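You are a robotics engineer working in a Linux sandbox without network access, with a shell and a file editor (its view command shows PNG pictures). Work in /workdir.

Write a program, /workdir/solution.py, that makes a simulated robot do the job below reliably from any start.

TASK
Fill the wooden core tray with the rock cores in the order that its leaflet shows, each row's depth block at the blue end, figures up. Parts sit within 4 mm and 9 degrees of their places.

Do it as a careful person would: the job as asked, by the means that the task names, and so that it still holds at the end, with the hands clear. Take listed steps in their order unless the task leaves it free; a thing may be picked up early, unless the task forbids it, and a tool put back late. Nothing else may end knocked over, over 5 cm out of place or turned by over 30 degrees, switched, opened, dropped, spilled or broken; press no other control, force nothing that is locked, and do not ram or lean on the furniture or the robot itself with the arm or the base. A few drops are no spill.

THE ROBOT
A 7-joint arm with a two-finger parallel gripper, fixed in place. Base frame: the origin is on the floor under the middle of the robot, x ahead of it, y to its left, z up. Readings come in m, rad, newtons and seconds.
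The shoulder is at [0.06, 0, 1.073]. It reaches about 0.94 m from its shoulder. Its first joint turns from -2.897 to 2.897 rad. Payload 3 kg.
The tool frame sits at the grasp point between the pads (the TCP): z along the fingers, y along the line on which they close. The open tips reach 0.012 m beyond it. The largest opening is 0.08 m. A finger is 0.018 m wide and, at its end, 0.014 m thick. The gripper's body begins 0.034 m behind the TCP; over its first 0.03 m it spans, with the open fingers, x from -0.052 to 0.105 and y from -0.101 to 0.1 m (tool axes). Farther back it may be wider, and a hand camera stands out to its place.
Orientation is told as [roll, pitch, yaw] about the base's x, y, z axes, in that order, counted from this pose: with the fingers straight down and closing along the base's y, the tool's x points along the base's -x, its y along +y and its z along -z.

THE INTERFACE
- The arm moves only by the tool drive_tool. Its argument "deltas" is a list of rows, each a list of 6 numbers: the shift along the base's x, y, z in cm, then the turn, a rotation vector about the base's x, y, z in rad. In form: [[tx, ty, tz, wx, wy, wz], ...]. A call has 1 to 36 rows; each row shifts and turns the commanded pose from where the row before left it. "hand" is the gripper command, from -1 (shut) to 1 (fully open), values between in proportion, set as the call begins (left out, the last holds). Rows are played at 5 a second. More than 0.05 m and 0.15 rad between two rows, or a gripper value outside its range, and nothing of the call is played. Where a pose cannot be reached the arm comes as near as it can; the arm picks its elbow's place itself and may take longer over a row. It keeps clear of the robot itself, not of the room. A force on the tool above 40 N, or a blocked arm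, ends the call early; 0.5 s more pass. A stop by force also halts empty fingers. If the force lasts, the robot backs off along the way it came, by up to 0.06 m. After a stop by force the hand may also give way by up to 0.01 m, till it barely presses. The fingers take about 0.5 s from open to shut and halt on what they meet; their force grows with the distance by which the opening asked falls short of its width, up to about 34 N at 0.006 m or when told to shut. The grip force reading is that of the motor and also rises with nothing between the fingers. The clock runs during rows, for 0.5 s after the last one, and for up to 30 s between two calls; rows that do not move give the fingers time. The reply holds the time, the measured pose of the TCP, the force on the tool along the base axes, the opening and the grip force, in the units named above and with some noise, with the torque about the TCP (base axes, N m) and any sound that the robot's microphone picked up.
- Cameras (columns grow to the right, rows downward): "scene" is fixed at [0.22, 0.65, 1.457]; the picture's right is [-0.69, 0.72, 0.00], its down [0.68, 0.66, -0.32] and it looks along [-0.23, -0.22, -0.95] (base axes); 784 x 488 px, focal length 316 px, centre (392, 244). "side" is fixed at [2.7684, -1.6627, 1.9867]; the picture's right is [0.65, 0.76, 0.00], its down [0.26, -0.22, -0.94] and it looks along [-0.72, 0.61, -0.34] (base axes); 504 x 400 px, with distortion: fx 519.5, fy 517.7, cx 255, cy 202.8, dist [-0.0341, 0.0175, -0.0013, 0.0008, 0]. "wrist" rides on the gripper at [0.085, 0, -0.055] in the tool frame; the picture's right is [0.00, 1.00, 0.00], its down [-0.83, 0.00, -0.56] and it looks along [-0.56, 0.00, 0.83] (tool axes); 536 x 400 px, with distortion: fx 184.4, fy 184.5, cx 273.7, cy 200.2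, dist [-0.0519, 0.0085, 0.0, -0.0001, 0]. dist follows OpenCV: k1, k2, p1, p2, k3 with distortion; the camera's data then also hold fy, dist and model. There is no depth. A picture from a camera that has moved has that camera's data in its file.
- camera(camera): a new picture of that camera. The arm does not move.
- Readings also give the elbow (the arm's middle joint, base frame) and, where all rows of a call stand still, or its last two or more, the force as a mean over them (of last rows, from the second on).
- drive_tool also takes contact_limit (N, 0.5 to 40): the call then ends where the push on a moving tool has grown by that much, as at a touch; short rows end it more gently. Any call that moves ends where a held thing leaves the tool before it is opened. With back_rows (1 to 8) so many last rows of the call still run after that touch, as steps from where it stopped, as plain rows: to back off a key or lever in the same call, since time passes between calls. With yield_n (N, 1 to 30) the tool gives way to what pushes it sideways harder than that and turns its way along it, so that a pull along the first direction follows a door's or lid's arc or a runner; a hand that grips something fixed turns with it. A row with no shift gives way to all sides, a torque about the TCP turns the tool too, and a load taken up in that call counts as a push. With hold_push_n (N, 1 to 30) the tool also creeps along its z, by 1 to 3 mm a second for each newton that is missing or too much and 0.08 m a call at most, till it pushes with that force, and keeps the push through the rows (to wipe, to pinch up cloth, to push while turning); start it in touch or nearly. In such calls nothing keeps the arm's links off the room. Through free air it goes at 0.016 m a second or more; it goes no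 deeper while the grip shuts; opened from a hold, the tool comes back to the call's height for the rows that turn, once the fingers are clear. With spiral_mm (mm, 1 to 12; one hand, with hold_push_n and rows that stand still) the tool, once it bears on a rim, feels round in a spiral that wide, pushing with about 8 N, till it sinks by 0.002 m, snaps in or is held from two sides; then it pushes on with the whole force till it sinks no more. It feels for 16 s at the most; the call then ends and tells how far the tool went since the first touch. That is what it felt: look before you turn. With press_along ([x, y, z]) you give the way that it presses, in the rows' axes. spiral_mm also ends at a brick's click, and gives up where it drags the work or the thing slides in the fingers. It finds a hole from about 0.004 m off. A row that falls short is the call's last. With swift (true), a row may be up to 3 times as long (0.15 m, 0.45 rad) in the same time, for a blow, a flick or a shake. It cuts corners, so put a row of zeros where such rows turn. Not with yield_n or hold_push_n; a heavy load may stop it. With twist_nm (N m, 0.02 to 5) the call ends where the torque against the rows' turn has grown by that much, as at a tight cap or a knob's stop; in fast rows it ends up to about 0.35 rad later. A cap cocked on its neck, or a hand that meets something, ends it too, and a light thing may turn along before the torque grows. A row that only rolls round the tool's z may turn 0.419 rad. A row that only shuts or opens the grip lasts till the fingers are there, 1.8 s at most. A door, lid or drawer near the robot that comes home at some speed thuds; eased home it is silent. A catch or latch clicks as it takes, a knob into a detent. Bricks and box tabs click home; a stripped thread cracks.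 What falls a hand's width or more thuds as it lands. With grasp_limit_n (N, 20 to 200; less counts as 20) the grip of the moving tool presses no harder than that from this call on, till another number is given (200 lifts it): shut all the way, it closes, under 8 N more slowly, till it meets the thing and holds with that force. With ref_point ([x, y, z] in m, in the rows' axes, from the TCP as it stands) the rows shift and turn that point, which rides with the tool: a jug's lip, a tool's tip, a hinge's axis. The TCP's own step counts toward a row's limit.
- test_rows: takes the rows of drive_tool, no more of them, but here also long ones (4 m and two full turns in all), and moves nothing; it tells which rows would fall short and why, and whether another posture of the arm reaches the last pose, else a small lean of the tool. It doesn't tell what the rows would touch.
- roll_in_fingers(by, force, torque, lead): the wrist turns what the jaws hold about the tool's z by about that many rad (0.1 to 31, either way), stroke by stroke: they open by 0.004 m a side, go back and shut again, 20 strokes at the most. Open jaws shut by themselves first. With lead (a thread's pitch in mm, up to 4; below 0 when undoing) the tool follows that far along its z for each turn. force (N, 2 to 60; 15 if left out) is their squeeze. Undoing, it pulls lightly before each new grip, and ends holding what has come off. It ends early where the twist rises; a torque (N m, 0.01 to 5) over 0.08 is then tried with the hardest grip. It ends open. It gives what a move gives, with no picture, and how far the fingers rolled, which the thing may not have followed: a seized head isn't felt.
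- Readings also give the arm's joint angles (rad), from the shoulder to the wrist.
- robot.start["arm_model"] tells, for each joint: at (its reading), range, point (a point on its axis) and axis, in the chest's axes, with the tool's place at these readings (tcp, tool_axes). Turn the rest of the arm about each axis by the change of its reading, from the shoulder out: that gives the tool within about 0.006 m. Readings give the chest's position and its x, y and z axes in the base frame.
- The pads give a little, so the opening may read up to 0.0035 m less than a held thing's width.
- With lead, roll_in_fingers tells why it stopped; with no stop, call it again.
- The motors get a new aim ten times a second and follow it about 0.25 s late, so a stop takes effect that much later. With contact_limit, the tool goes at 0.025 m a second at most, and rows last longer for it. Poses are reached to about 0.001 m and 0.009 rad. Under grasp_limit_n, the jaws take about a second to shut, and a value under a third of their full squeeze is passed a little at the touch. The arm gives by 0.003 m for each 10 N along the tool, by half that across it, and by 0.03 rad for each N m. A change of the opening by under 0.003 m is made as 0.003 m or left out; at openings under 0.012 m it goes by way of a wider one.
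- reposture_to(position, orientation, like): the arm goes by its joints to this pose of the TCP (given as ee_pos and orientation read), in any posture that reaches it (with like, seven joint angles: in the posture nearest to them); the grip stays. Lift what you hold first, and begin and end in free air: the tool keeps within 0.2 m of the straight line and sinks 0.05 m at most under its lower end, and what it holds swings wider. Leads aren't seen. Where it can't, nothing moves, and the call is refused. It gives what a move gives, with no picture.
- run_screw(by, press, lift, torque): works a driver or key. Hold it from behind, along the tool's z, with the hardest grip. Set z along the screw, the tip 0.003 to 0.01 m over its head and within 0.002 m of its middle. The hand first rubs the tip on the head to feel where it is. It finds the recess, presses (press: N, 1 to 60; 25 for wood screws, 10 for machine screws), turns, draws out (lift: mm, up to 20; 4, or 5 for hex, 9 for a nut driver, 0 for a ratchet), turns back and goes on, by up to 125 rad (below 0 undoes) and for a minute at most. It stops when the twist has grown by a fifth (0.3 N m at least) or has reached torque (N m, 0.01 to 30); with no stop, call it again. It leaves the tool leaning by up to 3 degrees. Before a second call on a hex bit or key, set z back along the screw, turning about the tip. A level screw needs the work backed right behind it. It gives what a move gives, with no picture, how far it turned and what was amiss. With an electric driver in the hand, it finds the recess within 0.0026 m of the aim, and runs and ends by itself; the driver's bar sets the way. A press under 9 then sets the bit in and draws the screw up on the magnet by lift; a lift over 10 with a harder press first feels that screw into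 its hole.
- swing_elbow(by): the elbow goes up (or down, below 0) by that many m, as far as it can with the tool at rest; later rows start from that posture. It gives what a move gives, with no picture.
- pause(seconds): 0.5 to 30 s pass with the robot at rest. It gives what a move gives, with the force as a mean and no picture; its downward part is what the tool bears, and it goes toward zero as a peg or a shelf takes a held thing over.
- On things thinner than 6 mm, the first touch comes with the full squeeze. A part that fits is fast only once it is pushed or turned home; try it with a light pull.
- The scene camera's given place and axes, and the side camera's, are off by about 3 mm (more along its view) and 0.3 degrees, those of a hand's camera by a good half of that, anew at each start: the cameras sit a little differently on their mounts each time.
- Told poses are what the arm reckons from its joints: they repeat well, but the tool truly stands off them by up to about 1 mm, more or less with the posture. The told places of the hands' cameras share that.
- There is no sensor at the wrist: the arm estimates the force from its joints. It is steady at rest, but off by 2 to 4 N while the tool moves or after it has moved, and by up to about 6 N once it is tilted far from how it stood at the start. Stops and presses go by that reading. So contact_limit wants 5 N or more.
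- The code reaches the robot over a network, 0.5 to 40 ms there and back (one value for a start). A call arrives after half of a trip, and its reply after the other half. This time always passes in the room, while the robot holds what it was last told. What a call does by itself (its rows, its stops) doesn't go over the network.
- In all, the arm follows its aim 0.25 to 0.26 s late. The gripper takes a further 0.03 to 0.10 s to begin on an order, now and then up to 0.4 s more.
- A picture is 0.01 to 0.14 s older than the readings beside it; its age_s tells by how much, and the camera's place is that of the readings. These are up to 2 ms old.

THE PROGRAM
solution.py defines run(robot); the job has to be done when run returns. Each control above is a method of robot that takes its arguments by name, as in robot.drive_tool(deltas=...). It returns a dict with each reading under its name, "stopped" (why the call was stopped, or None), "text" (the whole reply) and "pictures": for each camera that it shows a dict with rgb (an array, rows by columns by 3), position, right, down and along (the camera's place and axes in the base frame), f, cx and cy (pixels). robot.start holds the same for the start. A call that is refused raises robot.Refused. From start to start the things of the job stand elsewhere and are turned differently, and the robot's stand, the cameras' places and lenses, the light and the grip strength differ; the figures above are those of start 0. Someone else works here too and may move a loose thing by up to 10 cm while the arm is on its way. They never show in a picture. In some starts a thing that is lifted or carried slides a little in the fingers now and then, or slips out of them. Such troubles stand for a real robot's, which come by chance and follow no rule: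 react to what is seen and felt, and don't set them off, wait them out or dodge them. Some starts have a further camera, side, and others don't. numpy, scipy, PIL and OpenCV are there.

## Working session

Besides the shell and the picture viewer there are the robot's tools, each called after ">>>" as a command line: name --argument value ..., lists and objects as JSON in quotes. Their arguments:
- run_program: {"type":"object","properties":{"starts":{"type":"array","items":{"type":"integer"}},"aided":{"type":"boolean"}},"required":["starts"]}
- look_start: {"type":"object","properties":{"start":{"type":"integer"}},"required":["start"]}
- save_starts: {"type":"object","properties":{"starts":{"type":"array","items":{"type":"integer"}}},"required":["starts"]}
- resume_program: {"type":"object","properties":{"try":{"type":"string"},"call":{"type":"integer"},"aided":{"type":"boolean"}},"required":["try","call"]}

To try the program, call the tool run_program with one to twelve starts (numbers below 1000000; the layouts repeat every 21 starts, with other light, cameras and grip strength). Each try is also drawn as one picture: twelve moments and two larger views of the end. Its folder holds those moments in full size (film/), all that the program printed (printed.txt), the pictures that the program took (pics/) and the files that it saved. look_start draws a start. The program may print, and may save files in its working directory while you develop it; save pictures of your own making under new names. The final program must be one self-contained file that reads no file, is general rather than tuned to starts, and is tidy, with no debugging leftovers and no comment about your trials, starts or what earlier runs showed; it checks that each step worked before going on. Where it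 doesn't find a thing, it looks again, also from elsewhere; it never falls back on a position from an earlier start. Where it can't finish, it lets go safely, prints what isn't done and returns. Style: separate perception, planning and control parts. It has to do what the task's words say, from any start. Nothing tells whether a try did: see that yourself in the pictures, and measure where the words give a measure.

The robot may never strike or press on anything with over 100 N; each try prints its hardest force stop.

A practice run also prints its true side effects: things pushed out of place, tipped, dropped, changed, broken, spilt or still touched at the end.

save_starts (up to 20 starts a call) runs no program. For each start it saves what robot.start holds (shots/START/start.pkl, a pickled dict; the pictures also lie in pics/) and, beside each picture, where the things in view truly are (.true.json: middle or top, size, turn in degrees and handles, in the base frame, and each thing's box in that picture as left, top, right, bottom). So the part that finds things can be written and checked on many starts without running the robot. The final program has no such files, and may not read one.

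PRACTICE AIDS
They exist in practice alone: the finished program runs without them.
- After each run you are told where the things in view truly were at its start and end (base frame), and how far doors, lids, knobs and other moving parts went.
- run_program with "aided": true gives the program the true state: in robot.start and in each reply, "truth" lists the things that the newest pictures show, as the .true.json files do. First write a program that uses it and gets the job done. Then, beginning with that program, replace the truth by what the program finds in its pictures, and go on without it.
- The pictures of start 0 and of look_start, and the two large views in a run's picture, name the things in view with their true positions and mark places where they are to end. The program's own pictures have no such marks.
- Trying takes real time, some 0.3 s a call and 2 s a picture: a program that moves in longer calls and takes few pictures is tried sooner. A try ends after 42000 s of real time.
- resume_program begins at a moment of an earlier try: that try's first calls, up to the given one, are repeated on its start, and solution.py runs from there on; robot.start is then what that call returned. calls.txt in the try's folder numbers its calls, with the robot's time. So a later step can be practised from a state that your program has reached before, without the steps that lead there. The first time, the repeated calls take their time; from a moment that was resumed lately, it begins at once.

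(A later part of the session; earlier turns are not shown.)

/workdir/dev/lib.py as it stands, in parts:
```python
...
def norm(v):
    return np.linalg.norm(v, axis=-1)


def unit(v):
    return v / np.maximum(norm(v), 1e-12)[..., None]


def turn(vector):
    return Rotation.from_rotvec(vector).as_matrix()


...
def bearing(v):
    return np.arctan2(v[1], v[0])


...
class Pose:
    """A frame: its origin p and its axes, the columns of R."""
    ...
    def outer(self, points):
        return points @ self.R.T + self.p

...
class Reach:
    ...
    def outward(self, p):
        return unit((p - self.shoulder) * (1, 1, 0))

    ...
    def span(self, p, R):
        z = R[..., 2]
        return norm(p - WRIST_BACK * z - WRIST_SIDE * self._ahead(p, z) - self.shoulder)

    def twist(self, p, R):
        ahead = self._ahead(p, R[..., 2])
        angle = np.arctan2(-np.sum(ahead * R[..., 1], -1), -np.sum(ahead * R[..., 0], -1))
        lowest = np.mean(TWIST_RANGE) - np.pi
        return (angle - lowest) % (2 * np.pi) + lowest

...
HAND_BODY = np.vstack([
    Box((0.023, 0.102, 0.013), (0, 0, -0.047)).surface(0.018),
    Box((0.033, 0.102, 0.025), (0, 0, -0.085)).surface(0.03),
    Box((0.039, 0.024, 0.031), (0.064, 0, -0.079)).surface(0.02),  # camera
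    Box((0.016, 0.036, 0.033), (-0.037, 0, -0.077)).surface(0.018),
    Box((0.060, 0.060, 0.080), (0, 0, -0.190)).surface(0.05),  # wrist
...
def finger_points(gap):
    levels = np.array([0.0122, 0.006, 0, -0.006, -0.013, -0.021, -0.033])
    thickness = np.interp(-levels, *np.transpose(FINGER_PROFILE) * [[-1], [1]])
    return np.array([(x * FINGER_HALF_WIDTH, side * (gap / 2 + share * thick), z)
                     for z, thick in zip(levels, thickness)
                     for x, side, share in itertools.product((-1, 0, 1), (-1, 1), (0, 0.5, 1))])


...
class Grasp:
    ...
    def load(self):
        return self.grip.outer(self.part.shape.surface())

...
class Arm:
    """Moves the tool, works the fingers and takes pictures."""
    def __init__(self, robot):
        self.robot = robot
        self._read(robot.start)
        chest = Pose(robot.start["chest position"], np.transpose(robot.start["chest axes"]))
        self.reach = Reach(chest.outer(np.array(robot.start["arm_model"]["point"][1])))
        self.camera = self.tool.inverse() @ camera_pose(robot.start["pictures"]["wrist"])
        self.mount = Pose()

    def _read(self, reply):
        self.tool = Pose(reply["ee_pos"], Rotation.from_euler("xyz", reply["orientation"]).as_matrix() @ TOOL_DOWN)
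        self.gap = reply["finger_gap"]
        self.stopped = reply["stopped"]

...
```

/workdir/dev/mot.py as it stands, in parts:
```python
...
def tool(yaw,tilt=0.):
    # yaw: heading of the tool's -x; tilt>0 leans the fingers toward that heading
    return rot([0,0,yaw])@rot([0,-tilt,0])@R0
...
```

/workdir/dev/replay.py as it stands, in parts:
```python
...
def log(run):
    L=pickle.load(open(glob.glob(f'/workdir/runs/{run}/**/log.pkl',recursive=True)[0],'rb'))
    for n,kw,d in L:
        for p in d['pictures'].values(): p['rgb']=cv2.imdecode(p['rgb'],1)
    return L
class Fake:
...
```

```bash
cd /workdir/dev; cat src/d_edges* src/e_furn* src/f_parts*; cat replay.py rep.py ed.py
```

```text
# ======================================================================================
# Perception: fitting shapes to edges
# ======================================================================================

class Outline:
    """The edges of a body that one view shows, and where the picture has edges near them."""

    def __init__(self, view, body, others=(), spacing=3.0):
        self.view = view
        eye = body.pose.inner(view.pose.p)
        points, runs, faces = body.shape.edges(eye, max(spacing * norm(eye) / view.focal[0], 0.0012))
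        world = body.pose.outer(points)
        ranges = norm(world - view.pose.p)
        hiding = [body, *others] if isinstance(body.shape, TrayShape) else others
        depth = nearest_depth(hiding, view.pose.p, unit(world - view.pose.p))
        pixels = view.project(world)
        keep = (faces > 0) & view.shows(pixels) & (depth > ranges - 0.0015)
        self.points, self.pixels = points[keep], pixels[keep]
        ahead = view.project(body.pose.outer(self.points + 1e-4 * runs[keep]))
        self.tangents = unit(ahead - self.pixels)
        self.normals = self.tangents[:, ::-1] * (1, -1)
        crevice = np.any([other.distance(world[keep]) < 0.006 for other in others if isinstance(body, Part)], 0)
        crown = view.project(body.pose.p + Z * body.shape.extent(body.pose.R[2]))
        self.darker = crevice * np.sign(dot(self.normals, self.pixels - crown))  # the side that is in shade
        self.offsets = self.strengths = np.zeros(len(self.points))
        self.slack = np.maximum(0.8, 0.0011 * view.focal[0] / ranges[keep])

    def match(self, reach):
        """Finds for each point the clearest edge within `reach` pixels across the outline."""
        steps = np.arange(-reach - 1, reach + 1.01, 0.5)
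        across = self.pixels[:, None] + self.normals[:, None] * steps[:, None]
        profile = sum(sample(self.view.tones, across + k * self.tangents[:, None], cv2.INTER_CUBIC)
                      for k in (-1, 0, 1)) / 3
        slope = norm(profile[:, 2:] - profile[:, :-2])
        before, here, after, steps = slope[:, :-2], slope[:, 1:-1], slope[:, 2:], steps[2:-2]
        peaks = here * (here >= before) * (here >= after) * self.view.shows(across[:, 2:-2])
        unlikely = (profile[:, 3:-1, 0] - profile[:, 1:-3, 0]) * self.darker[:, None] > 0
        best = np.arange(len(peaks)), np.argmax(np.sqrt(peaks) * np.exp(-(steps / reach) ** 2 - unlikely), 1)
        curve = np.minimum(before[best] - 2 * here[best] + after[best], -1e-6)
        self.offsets = steps[best[1]] + np.clip(0.25 * (before[best] - after[best]) / curve, -0.5, 0.5)
        self.strengths = np.clip((peaks[best] - 0.02) / 0.06, 0, 1)
        return self

    def misses(self, pose):
        """Pixels by which the outline at `pose` lies off the matched edges."""
        moved = self.view.project(pose.outer(self.points)) - self.pixels
        return np.sum(moved * self.normals, 1) - self.offsets


def robust_step(misses, weights, spread, drift, scale):
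    """One Gauss-Newton step that shrugs off outliers and holds to a prior `drift` away."""
    base = misses(np.zeros(len(spread)))
    slopes = np.stack([(misses(1e-5 * k) - base) / 1e-5 for k in np.eye(len(spread))], 1) * spread
    step = np.zeros(len(spread))
    for width in scale * np.array([3, 2, 1.5, 1, 1, 1]):
        weighted = slopes.T * weights / (1 + ((base + slopes @ step) / width) ** 2)
        step = -np.linalg.solve(weighted @ slopes + np.eye(len(spread)), weighted @ base + drift / spread)
    return step * spread


def agreement(outlines):
    """Share of the outlines' points that have an edge right at them."""
    close = np.concatenate([o.strengths * (np.abs(o.offsets) < o.slack) for o in outlines])
    return close.sum() / max(len(close), 20)


def fit_edges(body, views, spread, others=(), reaches=(4, 3, 2, 2)):
    """Moves the body onto the views' edges, by about `spread` at most; gives the agreement."""
    prior, spread = body.pose, np.maximum(spread, 1e-7)
    for reach in reaches:
        outlines = [Outline(view, body, others).match(reach) for view in views]
        step = robust_step(
            lambda step: np.concatenate([o.misses(body.pose.nudged(step)) for o in outlines]),
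            np.concatenate([o.strengths for o in outlines]), spread, prior.step_to(body.pose), reach / 5)
        body.pose = body.pose.nudged(step)
    return agreement([Outline(view, body, others).match(2) for view in views])


def calibrate_mount(tray, views):
    """Fits the tray's pose together with how the wrist camera truly sits on its mount."""
    spread = np.array([0.02, 0.02, 0.003, 1e-7, 1e-7, 0.1] + [0.002] * 3 + [0.004] * 3)
    prior, mount = tray.pose, Pose()

    def misses(step):
        for view in views:
            view.pose = view.told @ mount.nudged(step[6:])
        return np.concatenate([o.misses(tray.pose.nudged(step[:6])) for o in outlines])

    for reach in (5, 4, 3, 2, 2):
        outlines = [Outline(view, tray).match(reach) for view in views]
        drift = np.r_[prior.step_to(tray.pose), Pose().step_to(mount)]
        step = robust_step(misses, np.concatenate([o.strengths for o in outlines]), spread, drift, reach / 5)
        tray.pose, mount = tray.pose.nudged(step[:6]), mount.nudged(step[6:])
        for view in views:
            view.pose = view.told @ mount
    return mount, agreement([Outline(view, tray).match(2) for view in views])


# ======================================================================================
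# Perception: tray, table and leaflet
# ======================================================================================

def tray_likeness(view, places):
    """How much a tray at each place (x, y, yaw) looks blue at its end and striped along its rows."""
    along = np.linspace(-0.14, 0.14, 12)

    def mean(image, points):
        spin = turn(places[:, 2:] * Z)
        world = points @ spin.transpose(0, 2, 1) + (places * (1, 1, 0) + Z * TABLE_Z)[:, None]
        return sample(image, view.project(world)).mean(1)

    end = lattice([-0.162, -0.1575, -0.153], np.linspace(-0.088, 0.088, 15), [END_TOP])
    walls = lattice(along, np.add.outer(np.arange(-1.5, 2) * ROW_PITCH, [-0.004, 0.004]).ravel(), [DIVIDER_TOP])
    rows = lattice(along, np.add.outer(np.arange(-1, 2) * ROW_PITCH, [-0.016, 0.016]).ravel(), [DIVIDER_TOP])
    blue = mean(view.blueness, end) - mean(view.blueness, np.vstack([walls, end * (-1, 1, 1)]))
    return np.maximum(blue, 0) * (mean(view.light, walls) - mean(view.light, rows))


def search_tray(view, guess, shift=0.03, swing=0.15):
    """The most tray-like pose near a guess, and its likeness."""
    end = guess.outer(-X * TRAY_HALF[0])
    best = np.array([end[0], end[1], bearing(guess.R[:, 0])])
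    for scale in (1, 0.25):
        trials = best + lattice(*[np.linspace(-scale, scale, 11)] * 3) * (shift, shift, swing)
        places = trials + TRAY_HALF[0] * np.array([heading(yaw) for yaw in trials[:, 2]])
        likeness = tray_likeness(view, places)
        best, place = trials[likeness.argmax()], places[likeness.argmax()]
    return Pose(at_height(place, TABLE_Z), turn(Z * place[2])), likeness.max()


def find_tray(view):
    """Looks for the tray by its blue end anywhere in a view; None if it does not show."""
    cell, cells = 0.004, np.arange(-250, 250)
    grid = lattice(cells * cell, cells * cell, [TABLE_Z + END_TOP]).reshape(len(cells), len(cells), 3)
    pixels = view.project(grid)
    neutral = np.percentile(view.blueness, 85)
    labels, _ = ndimage.label(view.shows(pixels) & (sample(view.blueness, pixels) > neutral + 0.2))
    found = [(None, 0.1)]
    for index, box in enumerate(ndimage.find_objects(labels), 1):
        points = grid[box][labels[box] == index]
        if len(points) < 40:
            continue
        variances, axes = np.linalg.eigh(np.cov(points[:, :2].T))
        width, length = np.sqrt(12 * np.abs(variances))
        if 0.13 < length < 0.24 and width < 0.08:
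            for yaw in bearing(axes[:, 0]) + np.array([0, np.pi]):
                guess = Pose(points.mean(0) + TRAY_HALF[0] * heading(yaw), turn(Z * yaw))
                found.append(search_tray(view, guess))
    return max(found, key=lambda entry: entry[1])[0]


# ======================================================================================
# Perception: cores and depth blocks
# ======================================================================================

RANDOM = np.random.default_rng(0)


class Palette:
    """Tells materials apart by their colour against that of the table top around the tray."""

    def __init__(self, tray, views):
        around = lattice(np.arange(-0.3, 0.3, 0.004), np.arange(-0.2, 0.2, 0.004), [0])
        around = tray.pose.outer(around[tray.shape.distance(around) > 0.02])
        places = [view.project(around) for view in views]
        rgb = np.vstack([sample(view.rgb, at[view.shows(at)]) for view, at in zip(views, places)])
        rgb = rgb[rgb[:, 2] >= np.median(rgb[:, 2])] + 1
        self.tint = np.median(rgb / rgb[:, 1:2], 0)

    def label(self, view):
        """Gives the view, for each material, a picture of how likely each pixel shows it."""
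        rgb = cv2.GaussianBlur(view.rgb, (0, 0), 0.8) / self.tint
        light = rgb[..., 1]
        grey = (view.open > 0) & (np.ptp(rgb, axis=-1) < 0.08 * light) & (light > 0.8 * np.median(light))
        level = np.median(light[grey]) if grey.sum() > 500 else np.percentile(light, 90)
        red, green, blue = np.log(rgb / max(level, 1) + 0.05).transpose(2, 0, 1)
        light = (red + green + blue) / 3
        colour = (light, red - green + 0.055 * light, green - blue + 0.09 * light)  # shade looks warmer
        odds = {}
        for material, (means, spreads) in COLOURS.items():
            square = sum(((value - mean) / spread) ** 2 for value, mean, spread in zip(colour, means, spreads))
            weight = (3 if material in ("white", "wood") else 1) / float(np.prod(spreads))
            odds[material] = weight * (1 + square / 8) ** -5.5
        total = sum(odds.values()) + 0.02
        view.likeness = {material: (odds[material] + 0.7 * odds.get(LOOK_ALIKES.get(material), 0)) / total
                         for material in COLOURS}
        bright = cv2.morphologyEx(light, cv2.MORPH_TOPHAT, np.ones((35, 35)))
        bright = cv2.morphologyEx(bright * view.likeness["white"], cv2.MORPH_CLOSE, np.ones((7, 7)))
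        view.hints = dict(view.likeness, white=np.clip((bright - 0.06) / 0.12, 0, 1))
        return view


def resemblance(shape, material, view, p, R, blur):
    """For poses p, R: how well edges and colour in a view fit the shape, and the view's weight."""
    eye = np.einsum("nji,nj->ni", R, view.pose.p - p)
    points, runs, faces = shape.edges(eye, 0.007 + shape.half.max() / 20)
    world = p[:, None] + points @ R.transpose(0, 2, 1)
    pixels, middle = view.project(world), view.project(p)[:, None]
    along = view.project(world + 1e-3 * runs @ R.transpose(0, 2, 1)) - pixels
    outward = unit(along)[..., ::-1] * (1, -1)
    outward *= np.sign(dot(outward, pixels - middle))[..., None]
    lengths = norm(along) * (faces > 0)
    seen = lengths * view.shows(pixels)

    def mean(values, weights):
        return dot(values, weights) / (weights.sum(1) + 1e-9)

    slant = sample(view.slant(blur), pixels)
    edge = slant[..., 0] * (outward[..., 0] ** 2 - outward[..., 1] ** 2) + slant[..., 1] * 2 * outward.prod(-1)
    step = outward * (1.5 + 0.001 * view.focal[0] / norm(eye))[:, None, None]
    deep, inside, outside = sample(view.likeness[material], np.array([(pixels + middle) / 2, pixels - step, pixels + step]))
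    colour = mean(0.4 * deep + 0.6 * inside - 0.5 * outside, seen * (faces == 1))
    share = seen.sum(1) / (lengths.sum(1) + 1e-9)
    return share * (mean(edge, seen) + colour), share


def search_pose(shape, material, views, p, R, shift, swing, blurs=(2.5,) * 5 + (1.0,) * 6, axes=np.eye(3)):
    """Breeds the poses p, R towards the one at which the views best show the shape."""
    count = 160
    for scale, blur in zip(np.geomspace(1, 0.08, len(blurs)), blurs):
        p[:, 2] = np.maximum(p[:, 2], TABLE_Z + shape.extent(R[:, 2]))
        fits, shares = np.sum([resemblance(shape, material, view, p, R, blur) for view in views], 0)
        scores = fits / (shares + 0.3)
        best = np.argsort(-scores)[:max(4, int(30 * scale))]
        found = Pose(p[best[0]], R[best[0]])
        parents = np.resize(best, count)
        noise = RANDOM.normal(size=(count, 6)) * scale * (np.arange(count) >= len(best))[:, None]
        p, R = p[parents] + noise[:, :3] * shift @ axes.T, turn(noise[:, 3:] * swing @ axes.T) @ R[parents]
    return found


def likely_spots(material, views, known, count):
    """Places on the table where the views agree on a patch of the material that no known body explains."""
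    cell = 0.005
    eyes = np.array([view.pose.p for view in views])
    xs, ys = [np.arange(eyes[:, k].min() - 0.35, eyes[:, k].max() + 0.35, cell) for k in (0, 1)]
    grid = lattice(xs, ys, [TABLE_Z + (0.036 if material == "white" else 0.026)]).reshape(len(xs), len(ys), 3)
    votes, weights = np.zeros((2, len(xs), len(ys)))
    for view in views:
        near = norm(grid - view.pose.p) < 0.5
        sights = grid[near] - view.pose.p
        pixels = view.project(grid[near])
        weight = view.shows(pixels) * (0.3 * sights[:, 2] / dot(sights, sights)) ** 2
        hint = sample(view.hints[material], pixels) * (weight > 0)
        weight[hint > 0.1] *= np.isinf(nearest_depth(known, view.pose.p, sights[hint > 0.1]))
        votes[near] += weight * hint
        weights[near] += weight
    share = (votes / (weights + 0.15)) ** 2
    patch = ndimage.gaussian_filter(share, 1.5) - ndimage.gaussian_filter(share, 7)
    peaks = (patch == ndimage.maximum_filter(patch, 9)) & (patch > 0.04)
    return grid[peaks][np.argsort(-patch[peaks])[:count]]


def views_of(point, views, count=4):
    """The views that show a point best: from near, from above and clear of the hand."""
    around = point + lattice([-0.02, 0, 0.02], [-0.02, 0, 0.02], [0])
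    worth = np.array([view.shows(view.project(around)).mean() ** 2 * (view.pose.p - point)[2]
                      / norm(view.pose.p - point) ** 2.5 for view in views])
    return [views[k] for k in np.argsort(-worth)[:count] if worth[k] > 0.25 * worth.max()]


def guess_pose(part, spot, views):
    """The pose near a spot, lying or standing, at which the part best fits the views."""
    count = 600
    rests = [0 * X] * 4 + [Y * np.pi / 2] + ([] if part.is_core else [Y * np.pi / 2])
    R = turn(RANDOM.uniform(0, np.pi, (count, 1)) * Z) @ turn(np.resize(rests, (count, 3)))
    p = spot + RANDOM.normal(size=(count, 3)) * (0.012, 0.012, 0)
    p[:, 2] = TABLE_Z + part.shape.extent(R[:, 2]) + np.abs(RANDOM.normal(0, 0.010, count))
    return search_pose(part.shape, part.material, views, p, R, (0.005, 0.005, 0.003), (0.08, 0.08, 0.25))


def evidence(part, views, others):
    """From 0 to 1, how well the views bear out the part's outline and colour at its pose."""
    outlines = [Outline(view, part, others).match(3) for view in views]
    inside, outside = [], []
    for view, outline in zip(views, outlines):
        middle, likeness = view.project(part.pose.p), view.likeness[part.material]
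        inside.extend(sample(likeness, middle + 0.7 * (outline.pixels - middle)))
        beyond = outline.pixels + 4 * unit(outline.pixels - middle)
        bare = np.isinf(nearest_depth([part, *others], view.pose.p, view.rays(beyond)))
        outside.extend(sample(likeness, beyond) * bare * (part.material != "white"))
    colour = (np.sum(inside) - 2 * np.sum(outside)) / max(len(inside), 20)
    support = agreement(outlines) * np.sqrt(max(colour, 0))
    return support ** 1.8 if part.material == "white" else support  # the table has that colour, too


def settle(part, views, others, floor_under):
    """Fits the part's pose to the views and gives the evidence for it.

    A part that is nearly level is set level, on the floor that `floor_under` names for it."""
    axis = part.pose.R[:, 0]
    if part.is_core and abs(axis[2]) < 0.9:
        side = unit(np.cross(Z, axis))
        part.pose = Pose(part.pose.p, frame(side, np.cross(axis, side)))
    swing = ((0.1 if len(views) > 1 else 0.01) + 0.1 * np.abs(part.pose.R[2])) * (not part.is_core, 1, 1)
    fit_edges(part, views, np.r_[[0.003] * 3, swing], others)
    support, up = evidence(part, views, others), part.pose.R[2]
    level = np.round(up)
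    if norm(up - level) * part.shape.half.max() > 0.002 or support < 0.2:
        return support
    part.pose = Pose(part.pose.p, part.pose.R @ turn_onto(level, up))
    sight = np.mean([unit(part.pose.p - view.pose.p) for view in views], 0)
    part.pose = part.pose.shifted(sight / sight[2] * (floor_under(part) - part.bottom()))
    fit_edges(part, views, np.r_[0.002 * (1 - np.abs(level)), 0.05 * np.abs(level)], others, (3, 2, 2))
    return max(support, evidence(part, views, others))


def lettering(block, face, views, others):
    """How strongly a face of a block is marked; None where no view shows that face well."""
    half = block.shape.half
    across = [np.eye(3)[k] * half[k] for k in range(3) if not face[k]]
    points = block.pose.outer(face * half + lattice(np.linspace(-0.7, 0.7, 13), np.linspace(-0.8, 0.8, 29)) @ across)
    marks = []
    for view in views:
        sights, pixels = points - view.pose.p, view.project(points)
        free = view.shows(pixels) & (nearest_depth(others, view.pose.p, sights) > 1)
        if free.mean() > 0.7 and unit(sights.mean(0)) @ block.pose.R @ face < -0.4 and norm(sights[0]) < 0.33:
            light = sample(view.light, pixels).reshape(13, 29)
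            detail = ndimage.gaussian_filter(light, 0.8) - ndimage.gaussian_filter(light, 4)
            marks.append(np.percentile(np.abs(detail).ravel()[free], 70))
    return max(marks, default=None)


def find_leaflet(tray, views):
    """The leaflet, which leans on its stand behind the tray; None if the views do not show it."""
    count, shape = 1500, Box(LEAFLET_HALF)
    R = tray.pose.R @ turn(RANDOM.uniform(-0.45, 0.45, (count, 1)) * Z) @ turn(X * LEAFLET_SLOPE)
    p = tray.pose.outer(RANDOM.uniform((-0.25, 0.19, 0), (0.25, 0.38, 0), (count, 3)))
    p[:, 2] += shape.extent(R[:, 2]) + 0.003
    pose = search_pose(shape, "white", views, p, R, (0.015, 0.015, 0), (0, 0, 0.06), (5.0,) * 7 + (2.0,) * 7)
    leaflet = Body(shape, pose)
    return leaflet if fit_edges(leaflet, views, np.array([0.005] * 3 + [0.02] * 3), [tray]) > 0.65 else None
import pickle,cv2,numpy as np,glob
from lib import *
import util
def log(run):
    L=pickle.load(open(glob.glob(f'/workdir/runs/{run}/**/log.pkl',recursive=True)[0],'rb'))
    for n,kw,d in L:
        for p in d['pictures'].values(): p['rgb']=cv2.imdecode(p['rgb'],1)
    return L
class Fake:
    def __init__(s,L): s.start=L[0][2]
def views(run,only=None):
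    L=log(run) if isinstance(run,str) else run; arm=Arm(Fake(L)); V=[]
    for i,(n,kw,d) in enumerate(L):
        if 'ee_pos' in d: arm._read(d)
        if n=='camera' and 'wrist' in d['pictures'] and (only is None or i in only):
            v=View(d['pictures']['wrist']); v.cover_hand(arm.tool,arm.gap); v.call=i; v.tool=arm.tool; v.gap=arm.gap; v.truth={t['name']:t for t in d.get('truth',[])}; V.append(v)
    return arm,View(L[0][2]['pictures']['scene']),V
BLOCK_COLOURS=("red","yellow","white")
def true_body(t):
    w=t['name'].split(); yaw=np.radians(t['yaw'])
    if w[-1]=='block': b=Body(Box(BLOCK_HALF),Pose(t['centre'],turn(Z*(yaw+np.pi/2)))); b.colour=w[0]
    else: b=Body(Cylinder(t['size'][0]),Pose(t['centre'],turn(Z*yaw))); b.colour=w[-2]
    b.name=t['name']; return b
S6=[0,2,3,4,6,7,12,13,14,18,19]
def crop(v,bodies,others=(),size=260,margin=1.5,col=((255,0,255),(0,255,255),(0,255,0)),img=None):
    b=bodies[0]; px=v.project(b.pose.outer(b.shape.surface())); c=(px.min(0)+px.max(0))/2; h=np.ptp(px,axis=0).max()*margin
    k=size/h; M=np.array([[k,0,size/2-k*c[0]],[0,k,size/2-k*c[1]]])
    im=cv2.warpAffine(np.clip(v.rgb if img is None else img,0,255).astype(np.uint8),M,(size,size),flags=cv2.INTER_CUBIC)
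    for j,b in enumerate(bodies):
        o=Outline(v,b,others,spacing=max(1,9/k))
        for p in o.pixels: cv2.circle(im,tuple(np.round((M[:,:2]@p+M[:,2])*16).astype(int).tolist()),10,col[min(j,len(col)-1)],-1,cv2.LINE_AA,4)
    return im
def survey(s):
    cal=pickle.load(open('/workdir/dev/cal6.pkl','rb')); TB=pickle.load(open('/workdir/dev/tb6.pkl','rb'))
    arm,sc,V=views(f'006_start{s}')
    tp,tR,mp,mR=cal[s]; tray=Body(TrayShape(),Pose(tp,tR))
    for v in V: v.pose=v.told@Pose(mp,mR)
    B=[true_body(t) for t in util.truth(s).values() if t['name'].split()[-1] in('core','block')]
    for b in B: b.pose=Pose(*TB[s][b.name])
    return arm,sc,V,tray,B
def short(p): return p.material[:4]+('%.0f'%(p.length*1000) if p.is_core else '')
def tname(p):
    if not p.is_core: return p.name
    ls=sorted(c[1] for r in PLAN for c in r[1:] if c[0]==p.material); k=int(np.argmin(np.abs(np.array(ls)-p.length)))
    return {1:[''],2:['short ','long '],3:['short ','medium ','long ']}[len(ls)][k]+p.material+' core'
def state(L,calls):
    """scene as known just before the last of these camera calls, and the labelled views"""
    arm,sc,V=views(L,calls); st=L[calls[-1]][2]['notes']['state']; S=Scene(); f=lambda x:x and Pose(*x)
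    S.tray.pose=S.table=f(st['tray']); S.leaflet=st['leaflet'] and Body(Box(LEAFLET_HALF),f(st['leaflet']))
    for p,x in zip(S.parts,st['parts']):
        if x: S._accept(p,f(x),1)
    S.palette=Palette.__new__(Palette); S.palette.tint=st['tint']
    for v in V: v.pose=v.told@f(st['mount']); S.ground.update(S.palette.label(v),S.bodies())
    S.by={short(p):p for p in S.parts}; S.arm=arm
    return S,V
"""short report of runs: python rep.py 009 [-v]"""
import sys,glob,re,os
from replay import *
for d in sorted(glob.glob(f'/workdir/runs/{sys.argv[1]}*'),key=os.path.getmtime):
    run=d.split('/')[-1]
    if not os.path.exists(d+'/dbg.txt'): print(run,'no dbg'); continue
    T=open(d+'/dbg.txt').read().split('\n'); print('==',run,T[-2])
    for l in T:
        if re.search(r'SETBACK|FAILED|ASIDE|SLID|DRAGGED|MOVED|  short|Traceback|confirm \w+ False|held False|direct False|missing \[.+\]|leaflet None',l): print('  ',re.sub(r'stopped in row (\d+): (.{22}).* \[',r'row \1 \2 [',l)[:130])
    L=pickle.load(open(d+'/log.pkl','rb')); st=L[-1][2].get('notes',{}).get('state')
    if not st: continue
    tray=Pose(*st['tray']); P=planned_parts(); tr={}
    for n,kw,r in L: tr.update({t['name']:t for t in r.get('truth',[])})
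    m=np.array([(tray.inner(x[0])-p.place)*1000 if x else [99]*3 for p,x in zip(P,st['parts'])])
    print('   seen x',' '.join('%.1f'%v for v in m[:,0]),'max xy %.1f'%norm(m[:,:2]).max())
    if tr:
        t=np.array([(tray.inner(np.array(tr[tname(p)]['centre']))-p.place)*1000 for p in P]); print('   true x',' '.join('%.1f'%v for v in t[:,0]),'max %.1f'%norm(t).max(),'maxy %.1f'%abs(t[:,1]).max())
def sub(f,a,b,n=1):
    import glob
    p=glob.glob(f'/workdir/dev/src/{f}*')[0] if len(f)==1 else '/workdir/dev/'+f; s=open(p).read()
    assert s.count(a)>=1,('missing',a)
    assert n==0 or s.count(a)==n,('count',s.count(a),a)
    open(p,'w').write(s.replace(a,b))
def cut(f,a,b,new):
    import glob
    p=glob.glob(f'/workdir/dev/src/{f}*')[0] if len(f)==1 else '/workdir/dev/'+f; s=open(p).read()
    i=s.index(a); j=s.index(b,i) if b else len(s)
    open(p,'w').write(s[:i]+new+s[j:])
```

```bash
cd /workdir/dev; cat > t10.py <<'E'
from replay import *
L=pickle.load(open('/workdir/runs/013_start2/log.pkl','rb'))
am=L[0][2]['arm_model']; print({k:np.round(v,3).tolist() if not isinstance(v,str) else v for k,v in am.items()})
arm=Arm(Fake(L))
for i in list(range(0,440,25))+list(range(440,468)):
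    n,kw,d=L[i]
    if 'joint angles' in d:
        arm._read(d)
        print(i,n,np.round(d['ee_pos'],3),np.round(d['joint angles'],2),np.round(d['elbow'],2),'span %.3f tw %.2f'%(arm.reach.span(arm.tool.p,arm.tool.R),arm.reach.twist(arm.tool.p,arm.tool.R)))
print(L[456][2]['text'][:900]); print(L[458][2]['text'][:900])
E
python t10.py
```

```text
Traceback (most recent call last):
  File "/workdir/dev/t10.py", line 3, in <module>
    am=L[0][2]['arm_model']; print({k:np.round(v,3).tolist() if not isinstance(v,str) else v for k,v in am.items()})
                                      ~~~~~~~~^^^^^
numpy._core._exceptions._UFuncOutputCastingError: Cannot cast ufunc 'multiply' output from dtype('float64') to dtype('bool') with casting rule 'same_kind'
```

View /workdir/runs/013_start2/film.png

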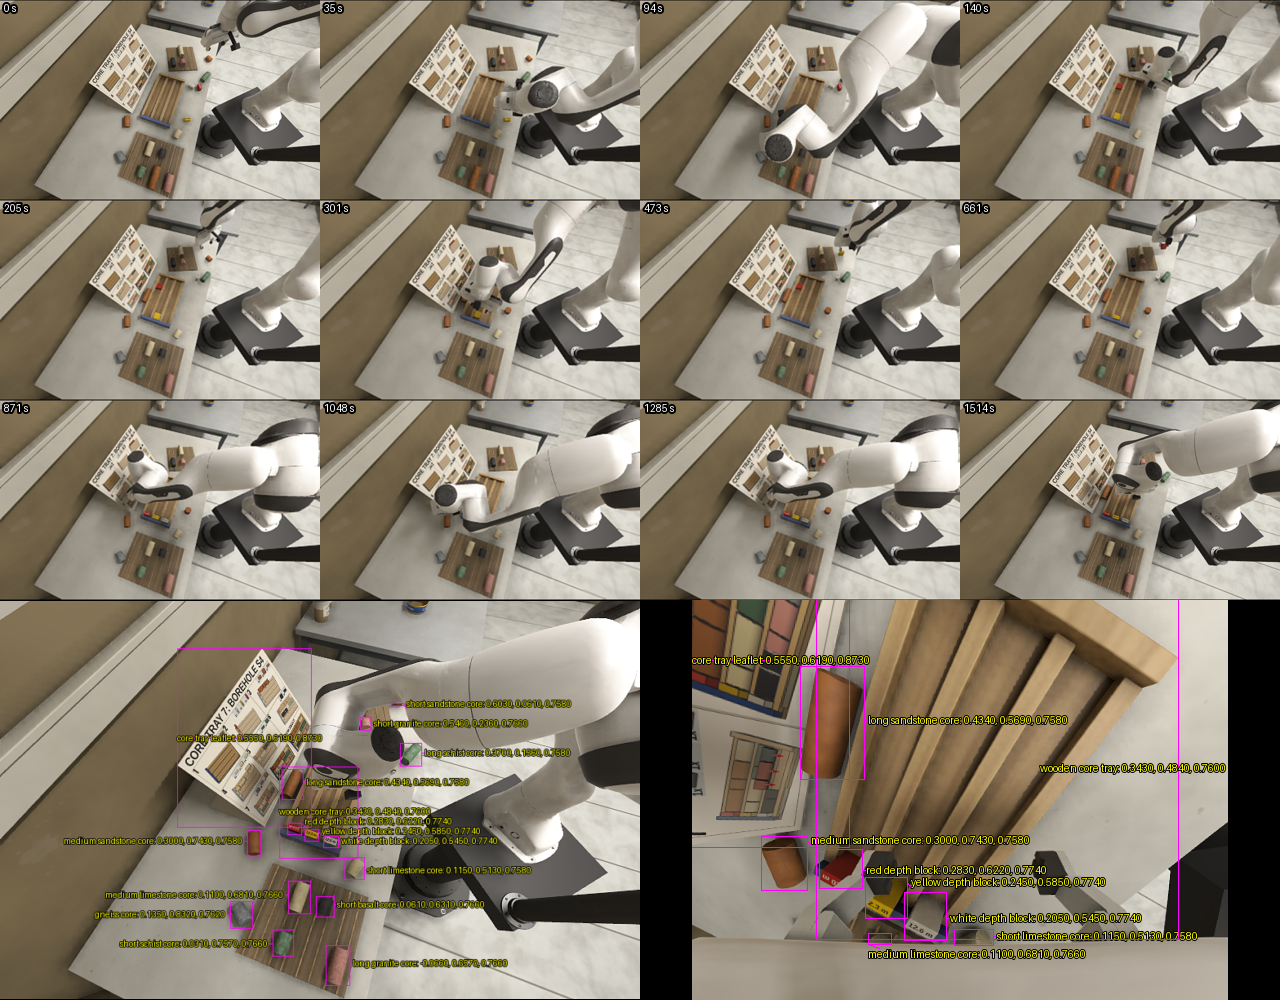

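```bash
cd /workdir/dev; sed -i "s/^am=.*/am=L[0][2]['arm_model']; print(am['range'],am['at'],am['point'],am['axis'],am['tcp'],am['tool_axes'],list(am))/" t10.py; python t10.py
```

```text
[[-2.86234, 2.86234], [-1.72788, 1.72788], [-2.86234, 2.86234], [0.10472, 3.03687], [-2.86234, 2.86234], [-0.57596, 3.12414], [-3.64774, 2.07694]] [0.45413, -0.45187, 0.0363, 2.69584, 0.02042, 0.89832, 0.47543] [[0.06, 0.0, 0.0], [0.06, 0.0, 0.0], [-0.064, -0.0605, 0.2843], [0.0013, -0.0253, 0.3203], [0.3134, 0.1367, 0.1453], [0.3134, 0.1367, 0.1453], [0.3916, 0.1769, 0.0382]] [[0.0, 0.0, 1.0], [-0.4387, 0.8986, 0.0], [-0.3924, -0.1916, 0.8996], [-0.4677, 0.8837, -0.0159], [0.6955, 0.3569, -0.6236], [-0.4565, 0.8897, 0.0001], [-0.0008, -0.0003, -1.0]] [0.3915, 0.1768, -0.0618] [[-1.0, 0.0013, 0.0008], [0.0013, 1.0, -0.0003], [-0.0008, -0.0003, -1.0]] ['at', 'range', 'point', 'axis', 'slides', 'tcp', 'tool_axes']
0 start [0.392 0.177 1.011] [ 0.45 -0.45  0.04  2.7   0.02  0.9   0.48] [ 0.   -0.03  1.39] span 0.322 tw -0.49
25 drive_tool [0.093 0.825 0.921] [ 1.11  1.09  0.78  1.06 -0.9   0.98 -2.55] [0.15 0.3  1.17] span 0.682 tw 2.89
75 drive_tool [0.369 0.213 0.807] [ 0.55  0.34  0.38  2.58 -1.33  1.11  1.31] [0.2  0.12 1.35] span 0.322 tw -0.45
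125 drive_tool [0.266 0.561 0.847] [ 0.39  0.64  0.78  2.12 -0.29  0.48 -1.06] [0.26 0.14 1.29] span 0.489 tw 1.26
150 drive_tool [0.277 0.549 0.814] [ 1.26  0.53 -0.07  2.06  0.07  0.56  1.54] [0.14 0.22 1.3 ] span 0.505 tw -1.59
175 drive_tool [0.567 0.061 0.756] [ 0.22  0.53 -0.08  2.31  0.13  0.31  0.41] [0.29 0.04 1.3 ] span 0.437 tw -0.51
200 drive_tool [0.571 0.063 0.818] [ 0.41  0.45 -0.47  2.34  1.66  0.97  0.54] [0.26 0.05 1.32] span 0.390 tw -1.50
250 drive_tool [0.566 0.061 0.756] [ 0.99  0.75 -0.76  2.23  1.04  0.57 -0.19] [0.25 0.19 1.26] span 0.436 tw -0.52
300 drive_tool [0.286 0.619 0.835] [ 1.54  0.68 -0.35  1.77  0.33  0.74 -1.34] [0.1  0.26 1.27] span 0.571 tw 1.13
350 drive_tool [0.327 0.659 0.864] [ 1.62  0.78 -0.46  1.59  0.03  0.78 -1.74] [0.08 0.28 1.25] span 0.611 tw 1.73
400 drive_tool [0.352 0.602 0.882] [ 1.56  0.66 -0.51  1.72  0.4   0.86 -0.82] [0.1  0.25 1.28] span 0.581 tw 0.58
441 drive_tool [0.327 0.64  0.864] [ 1.56  0.69 -0.38  1.72 -0.06  0.68 -1.83] [0.1  0.26 1.27] span 0.585 tw 1.86
443 drive_tool [0.148 0.428 0.863] [ 1.76  0.09 -0.38  2.61  0.07  0.45 -1.31] [0.07 0.11 1.38] span 0.350 tw 1.25
445 drive_tool [0.211 0.392 0.82 ] [ 2.1   0.34 -0.65  2.57 -1.31  0.69 -0.44] [0.02 0.17 1.35] span 0.323 tw 1.33
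447 drive_tool [0.21  0.392 0.819] [ 2.1   0.34 -0.65  2.57 -1.32  0.7  -0.44] [0.02 0.17 1.35] span 0.323 tw 1.32
448 drive_tool [0.211 0.393 0.772] [ 2.08  0.52 -0.62  2.5  -1.31  0.6  -0.35] [-0.    0.21  1.31] span 0.344 tw 1.25
449 drive_tool [0.211 0.392 0.772] [ 2.08  0.52 -0.62  2.5  -1.31  0.6  -0.35] [-0.    0.21  1.31] span 0.344 tw 1.25
450 drive_tool [0.212 0.392 0.837] [ 2.1   0.27 -0.65  2.58 -1.29  0.74 -0.5 ] [0.03 0.15 1.36] span 0.320 tw 1.37
451 drive_tool [0.415 0.209 0.83 ] [-0.07  0.21  0.52  2.57 -2.84  0.22  1.28] [0.2  0.03 1.37] span 0.254 tw 1.37
452 drive_tool [0.594 0.048 0.824] [-0.56  0.82  0.51  1.73 -2.85 -0.57  1.51] [ 0.32 -0.11  1.24] span 0.415 tw 1.38
454 drive_tool [0.596 0.048 0.762] [-0.44  0.93  0.31  1.68 -2.6  -0.55  1.25] [ 0.34 -0.1   1.2 ] span 0.436 tw 1.44
455 drive_tool [0.596 0.048 0.762] [-0.44  0.93  0.31  1.67 -2.6  -0.56  1.25] [ 0.34 -0.1   1.2 ] span 0.436 tw 1.45
456 drive_tool [0.594 0.048 0.812] [-0.54  0.85  0.48  1.7  -2.84 -0.58  1.5 ] [ 0.32 -0.11  1.23] span 0.420 tw 1.39
457 drive_tool [0.594 0.048 0.819] [-0.55  0.83  0.49  1.72 -2.83 -0.58  1.49] [ 0.32 -0.11  1.23] span 0.417 tw 1.39
458 drive_tool [0.595 0.052 0.821] [-0.52  0.81  0.48  1.72 -2.85 -0.57  1.49] [ 0.32 -0.11  1.24] span 0.417 tw 1.40
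459 drive_tool [0.595 0.052 0.824] [-0.48  0.78  0.45  1.72 -2.88 -0.57  1.42] [ 0.32 -0.09  1.24] span 0.417 tw 1.50
460 drive_tool [0.596 0.056 0.827] [-0.44  0.77  0.42  1.73 -2.88 -0.56  1.43] [ 0.32 -0.09  1.25] span 0.416 tw 1.49
461 drive_tool [0.595 0.057 0.829] [-0.4   0.74  0.39  1.73 -2.88 -0.56  1.37] [ 0.32 -0.08  1.25] span 0.415 tw 1.54
462 drive_tool [0.598 0.059 0.83 ] [-0.34  0.73  0.33  1.72 -2.88 -0.57  1.38] [ 0.32 -0.06  1.26] span 0.417 tw 1.54
463 drive_tool [0.596 0.06  0.832] [-0.33  0.72  0.32  1.73 -2.88 -0.57  1.35] [ 0.32 -0.06  1.26] span 0.415 tw 1.57
464 drive_tool [0.594 0.063 0.835] [-0.28  0.7   0.28  1.74 -2.88 -0.57  1.33] [ 0.32 -0.05  1.26] span 0.413 tw 1.58
465 drive_tool [0.595 0.063 0.836] [-0.28  0.69  0.28  1.74 -2.88 -0.57  1.33] [ 0.32 -0.05  1.27] span 0.413 tw 1.58
466 drive_tool [0.597 0.066 0.837] [-0.24  0.69  0.25  1.73 -2.88 -0.57  1.31] [ 0.32 -0.04  1.27] span 0.415 tw 1.61
467 drive_tool [0.319 0.45  0.848] [ 1.62  0.68 -0.62  1.81 -2.87 -0.57  1.23] [0.1  0.25 1.28] span 0.395 tw 1.67
clock: 1501.1
ee_pos: [0.5943, 0.0478, 0.8121]
orientation: [0.007, -0.529, 1.171]
ft_force: [1.0, -0.3, 3.0]
wrist_torque: [-0.24, -0.07, 0.16]
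finger_gap: 0.044
gripper_force: 0.0
joint angles: [-0.543, 0.85, 0.485, 1.705, -2.84, -0.578, 1.496]
elbow: [0.3239, -0.1149, 1.227]
out of reach, approached as far as the arm can: row 7 (row 7: joint 5, 6 at its end (1 is at the shoulder); short by 0.008 m and 0.017 rad)
joints allow a turn about the tool's z of: [0.698, -5.061]
chest position: [-0.0, -0.0001, 1.073]
chest axes: [[1.0, 0.0, 0.0], [0.0, 1.0, 0.0], [0.0, 0.0, 1.0]]
clock: 1503.5
ee_pos: [0.595, 0.052, 0.8206]
orientation: [-0.031, -0.51, 1.217]
ft_force: [1.1, -0.3, 2.8]
wrist_torque: [-0.12, -0.06, 0.15]
finger_gap: 0.0801
gripper_force: 0.0
joint angles: [-0.522, 0.813, 0.478, 1.723, -2.847, -0.569, 1.492]
elbow: [0.3219, -0.1061, 1.2368]
out of reach, approached as far as the arm can: row 1 (row 1: joint 5, 6 at its end (1 is at the shoulder); short by 0.005 m and 0.052 rad)
joints allow a turn about the tool's z of: [0.698, -5.061]
chest position: [-0.0, -0.0001, 1.073]
chest axes: [[1.0, 0.0, 0.0], [0.0, 1.0, 0.0], [0.0, 0.0, 1.0]]
```

```bash
cd /workdir/dev; cat > t10.py <<'E'
from replay import *
import matplotlib; matplotlib.use('Agg'); import matplotlib.pyplot as plt
D=[]
for f in sorted(glob.glob('/workdir/runs/0[01][1389]_*/log.pkl')):
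    L=pickle.load(open(f,'rb')); arm=Arm(Fake(L)); J=[]
    for n,kw,d in L:
        if 'joint angles' in d:
            arm._read(d); o=arm.reach.outward(arm.tool.p); z=arm.tool.R[:,2]
            J.append(list(d['joint angles'])+[z@o,z@np.cross(Z,o),norm((arm.tool.p-arm.reach.shoulder)[:2]),arm.tool.p[2]])
    J=np.array(J); D.append(J); print(f[14:],np.round(L[0][2]['ee_pos'],2),np.round(J[0,:7],1),'min',np.round(J.min(0)[:9],1),'max',np.round(J.max(0)[:9],1))
D=np.vstack(D)
for r in D[np.abs(D[:,4])>1.5][::2]: print(np.round(r,2))
E
python t10.py 2>&1 | tail -5; sed -i '/matplotlib/d' t10.py; python t10.py
```

```text
Traceback (most recent call last):
  File "/workdir/dev/t10.py", line 2, in <module>
    import matplotlib; matplotlib.use('Agg'); import matplotlib.pyplot as plt
    ^^^^^^^^^^^^^^^^^
ModuleNotFoundError: No module named 'matplotlib'
008_start2/log.pkl [0.39 0.18 1.01] [ 0.5 -0.5  0.   2.7  0.   0.9  0.5] min [-0.3 -0.5 -0.   0.7 -1.1  0.  -2.6 -0.3 -0.3] max [1.4 1.5 0.9 2.9 0.9 1.4 1.7 0.4 0.3]
009_start1/log.pkl [0.35 0.34 1.09] [ 0.9 -0.3  0.   2.4  0.   1.1  0.9] min [ 0.2 -0.4 -1.4  1.  -1.6 -0.2 -3.2 -0.3 -0.8] max [2.8 1.2 0.9 3.  2.5 1.2 2.1 0.7 0.5]
009_start13/log.pkl [0.19 0.5  1.05] [ 1.3 -0.1  0.   2.2  0.   1.   1.3] min [-2.1 -0.6 -0.7  0.8 -2.5 -0.3 -3.4 -0.3 -0.4] max [1.7 1.3 2.9 3.  1.3 1.3 2.1 0.8 0.3]
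009_start3/log.pkl [0.49 0.01 1.  ] [ 0.  -0.2  0.   2.5  0.   0.8  0. ] min [-1.2 -0.2 -0.4  0.9 -2.7  0.1 -3.  -0.3 -0.3] max [0.8 1.4 1.4 2.9 0.1 1.3 1.4 0.7 0.1]
009_start4/log.pkl [0.18 0.41 1.04] [ 1.3 -0.3  0.   2.5  0.   1.   1.3] min [-0.1 -0.3 -1.1  0.6 -1.3 -0.3 -3.6 -0.3 -0.3] max [1.4 1.4 0.6 3.  0.9 1.4 1.3 0.5 0.1]
011_start1/log.pkl [0.35 0.34 1.09] [ 0.9 -0.3  0.   2.4  0.   1.1  0.9] min [-0.2 -0.4 -0.2  0.8 -1.3 -0.1 -2.9 -0.3 -0.5] max [1.2 1.4 1.5 3.  1.2 1.2 1.6 0.4 0.4]
011_start13/log.pkl [0.19 0.5  1.05] [ 1.3 -0.1  0.   2.2  0.   1.   1.3] min [ 0.4 -0.4 -0.9  0.9 -1.   0.  -2.3 -0.3 -0.3] max [1.9 1.3 0.6 2.9 0.8 1.2 1.5 0.4 0.2]
011_start3/log.pkl [0.49 0.01 1.  ] [ 0.  -0.2  0.   2.5  0.   0.8  0. ] min [-0.8 -0.2 -0.4  0.6 -1.3 -0.2 -3.  -0.4 -0.4] max [1.  1.5 0.7 2.9 0.4 1.3 1.7 0.6 0.3]
011_start4/log.pkl [0.18 0.41 1.04] [ 1.3 -0.3  0.   2.5  0.   1.   1.3] min [-0.1 -0.3 -1.3  0.6 -1.1 -0.  -3.5 -0.3 -0.3] max [1.7 1.4 0.3 3.  1.8 1.4 1.3 0.6 0.1]
013_start2/log.pkl [0.39 0.18 1.01] [ 0.5 -0.5  0.   2.7  0.   0.9  0.5] min [-0.6 -0.5 -1.1  1.1 -2.9 -0.6 -3.4 -0.4 -0.8] max [2.1 1.1 0.9 2.9 2.2 1.7 1.9 0.6 0.8]
[ 1.35  0.08 -0.28  2.77 -1.56  0.06  1.84  0.26 -0.13  0.36  0.83]
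[ 1.73  0.19 -0.37  2.73  2.5   0.7   0.26  0.7   0.31  0.41  0.82]
[ 1.71  0.18 -0.35  2.73  2.49  0.71  0.26  0.7   0.31  0.41  0.82]
[ 1.37  0.29 -0.16  2.5  -2.52  0.63 -0.21  0.76 -0.31  0.5   0.83]
[-1.03  0.78  1.16  2.57 -2.5   0.46 -1.41  0.61  0.05  0.45  0.83]
[-0.92  0.96  0.99  2.5  -2.66  0.56 -1.39  0.61  0.05  0.45  0.76]
[ 1.2   0.39 -0.13  2.58  1.78  0.   -1.54  0.19  0.01  0.38  0.77]
[0.52 0.51 0.4  2.49 1.51 0.86 0.21 0.39 0.78 0.43 0.78]
[ 0.41  0.45 -0.47  2.34  1.66  0.97  0.54  0.38  0.66  0.51  0.82]
[ 0.38  0.64 -0.44  2.25  1.75  1.03  0.45  0.37  0.67  0.51  0.76]
[ 0.41  0.45 -0.47  2.33  1.64  0.98  0.56  0.37  0.67  0.52  0.82]
[ 1.14  0.87 -0.71  2.2   2.14  0.08 -1.03  0.43 -0.24  0.51  0.76]
[ 1.05  0.62 -0.62  2.28  1.88 -0.08 -0.92  0.43 -0.25  0.51  0.82]
[ 0.2   0.42 -0.26  2.33  1.61  0.9   0.53  0.38  0.67  0.51  0.82]
[ 0.17  0.6  -0.22  2.26  1.7   0.92  0.42  0.38  0.67  0.51  0.76]
[ 0.96  0.6  -0.55  2.23  2.06 -0.13 -1.14  0.43 -0.25  0.51  0.82]
[ 1.09  0.85 -0.67  2.17  2.22  0.05 -1.14  0.43 -0.24  0.51  0.76]
[-0.07  0.21  0.52  2.57 -2.84  0.22  1.28  0.56 -0.03  0.41  0.83]
[-0.44  0.93  0.31  1.68 -2.6  -0.55  1.25  0.23  0.45  0.54  0.76]
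[-0.54  0.85  0.48  1.7  -2.84 -0.58  1.5   0.23  0.45  0.54  0.81]
[-0.52  0.81  0.48  1.72 -2.85 -0.57  1.49  0.24  0.43  0.54  0.82]
[-0.44  0.77  0.42  1.73 -2.88 -0.56  1.43  0.24  0.37  0.54  0.83]
[-0.34  0.73  0.33  1.72 -2.88 -0.57  1.38  0.23  0.31  0.54  0.83]
[-0.28  0.7   0.28  1.74 -2.88 -0.57  1.33  0.22  0.28  0.54  0.84]
[-0.24  0.69  0.25  1.73 -2.88 -0.57  1.31  0.22  0.26  0.54  0.84]
```

```bash
cd /workdir/dev; cat > t10.py <<'E'
from replay import *
def fk(am,q):
    T=Pose()
    for a,pt,ax,v in zip(am['at'],am['point'],am['axis'],q):
        T=T@Pose(pt,turn(unit(np.array(ax))*(v-a)))@Pose(-np.array(pt))
    return Pose((0,0,1.073))@T@Pose(am['tcp'],np.transpose(am['tool_axes']))
pts=np.vstack([finger_points(.08),HAND_BODY])
for f in sorted(glob.glob('/workdir/runs/0[01][39]_*/log.pkl')):
    L=pickle.load(open(f,'rb')); arm=Arm(Fake(L)); am=L[0][2]['arm_model']; home=arm.tool
    for i,(n,kw,d) in enumerate(L):
        if 'joint angles' in d and (abs(d['joint angles'][4])>2.1 or abs(d['joint angles'][2])>2) and i%2:
            arm._read(d); q=np.array(d['joint angles']); h=np.array(am['at']); h[0]+=bearing(arm.reach.outward(arm.tool.p))-bearing(arm.reach.outward(home.p))
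            P=[fk(am,q+s*(h-q)) for s in np.linspace(0,1,11)]
            print(f[14:25],i,np.round(q,1),'err %.3f'%norm(P[0].p-arm.tool.p),'low',np.round([p.outer(pts)[:,2].min() for p in P[:6]],3),'xy',np.round([norm((p.p-P[0].p)[:2]) for p in P[1:6]],2))
E
python t10.py | awk 'NR%2' | head -40
```

```text
009_start1/ 139 [ 1.7  0.2 -0.4  2.8  2.5  0.7  0.2] err 0.000 low [0.804 0.832 0.859 0.887 0.915 0.937] xy [0.04 0.06 0.09 0.1  0.1 ]
009_start1/ 143 [ 1.7  0.2 -0.4  2.7  2.5  0.7  0.3] err 0.001 low [0.804 0.832 0.859 0.888 0.916 0.939] xy [0.04 0.06 0.08 0.1  0.1 ]
009_start13 227 [-1.5 -0.1  2.3  2.7  0.1  0.7 -3.4] err 0.001 low [0.82  0.836 0.858 0.885 0.913 0.941] xy [0.02 0.05 0.07 0.08 0.1 ]
009_start13 231 [-1.3 -0.1  2.2  2.9  0.5  0.2 -2.2] err 0.001 low [0.803 0.822 0.844 0.869 0.893 0.918] xy [0.03 0.06 0.08 0.1  0.12]
009_start13 237 [-0.9 -0.6  2.3  2.6  1.3  0.4  0.5] err 0.001 low [0.745 0.793 0.844 0.896 0.945 0.985] xy [0.06 0.1  0.13 0.15 0.16]
009_start3/ 193 [-1.   0.8  1.1  2.6 -2.5  0.5 -1.4] err 0.001 low [0.804 0.775 0.763 0.76  0.773 0.8  ] xy [0.02 0.04 0.07 0.08 0.1 ]
013_start2/ 283 [ 1.1  0.8 -0.7  2.2  2.2  0.  -1.1] err 0.001 low [0.743 0.745 0.756 0.778 0.807 0.841] xy [0.02 0.04 0.05 0.07 0.08]
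013_start2/ 455 [-0.4  0.9  0.3  1.7 -2.6 -0.6  1.2] err 0.001 low [0.747 0.787 0.828 0.869 0.908 0.942] xy [0.05 0.08 0.1  0.1  0.09]
013_start2/ 459 [-0.5  0.8  0.4  1.7 -2.9 -0.6  1.4] err 0.001 low [0.805 0.838 0.873 0.908 0.941 0.969] xy [0.05 0.08 0.1  0.1  0.08]
013_start2/ 463 [-0.3  0.7  0.3  1.7 -2.9 -0.6  1.3] err 0.001 low [0.809 0.843 0.881 0.92  0.955 0.984] xy [0.05 0.08 0.1  0.1  0.08]
013_start2/ 467 [ 1.6  0.7 -0.6  1.8 -2.9 -0.6  1.2] err 0.000 low [0.825 0.829 0.855 0.894 0.935 0.97 ] xy [0.05 0.09 0.11 0.11 0.09]
```

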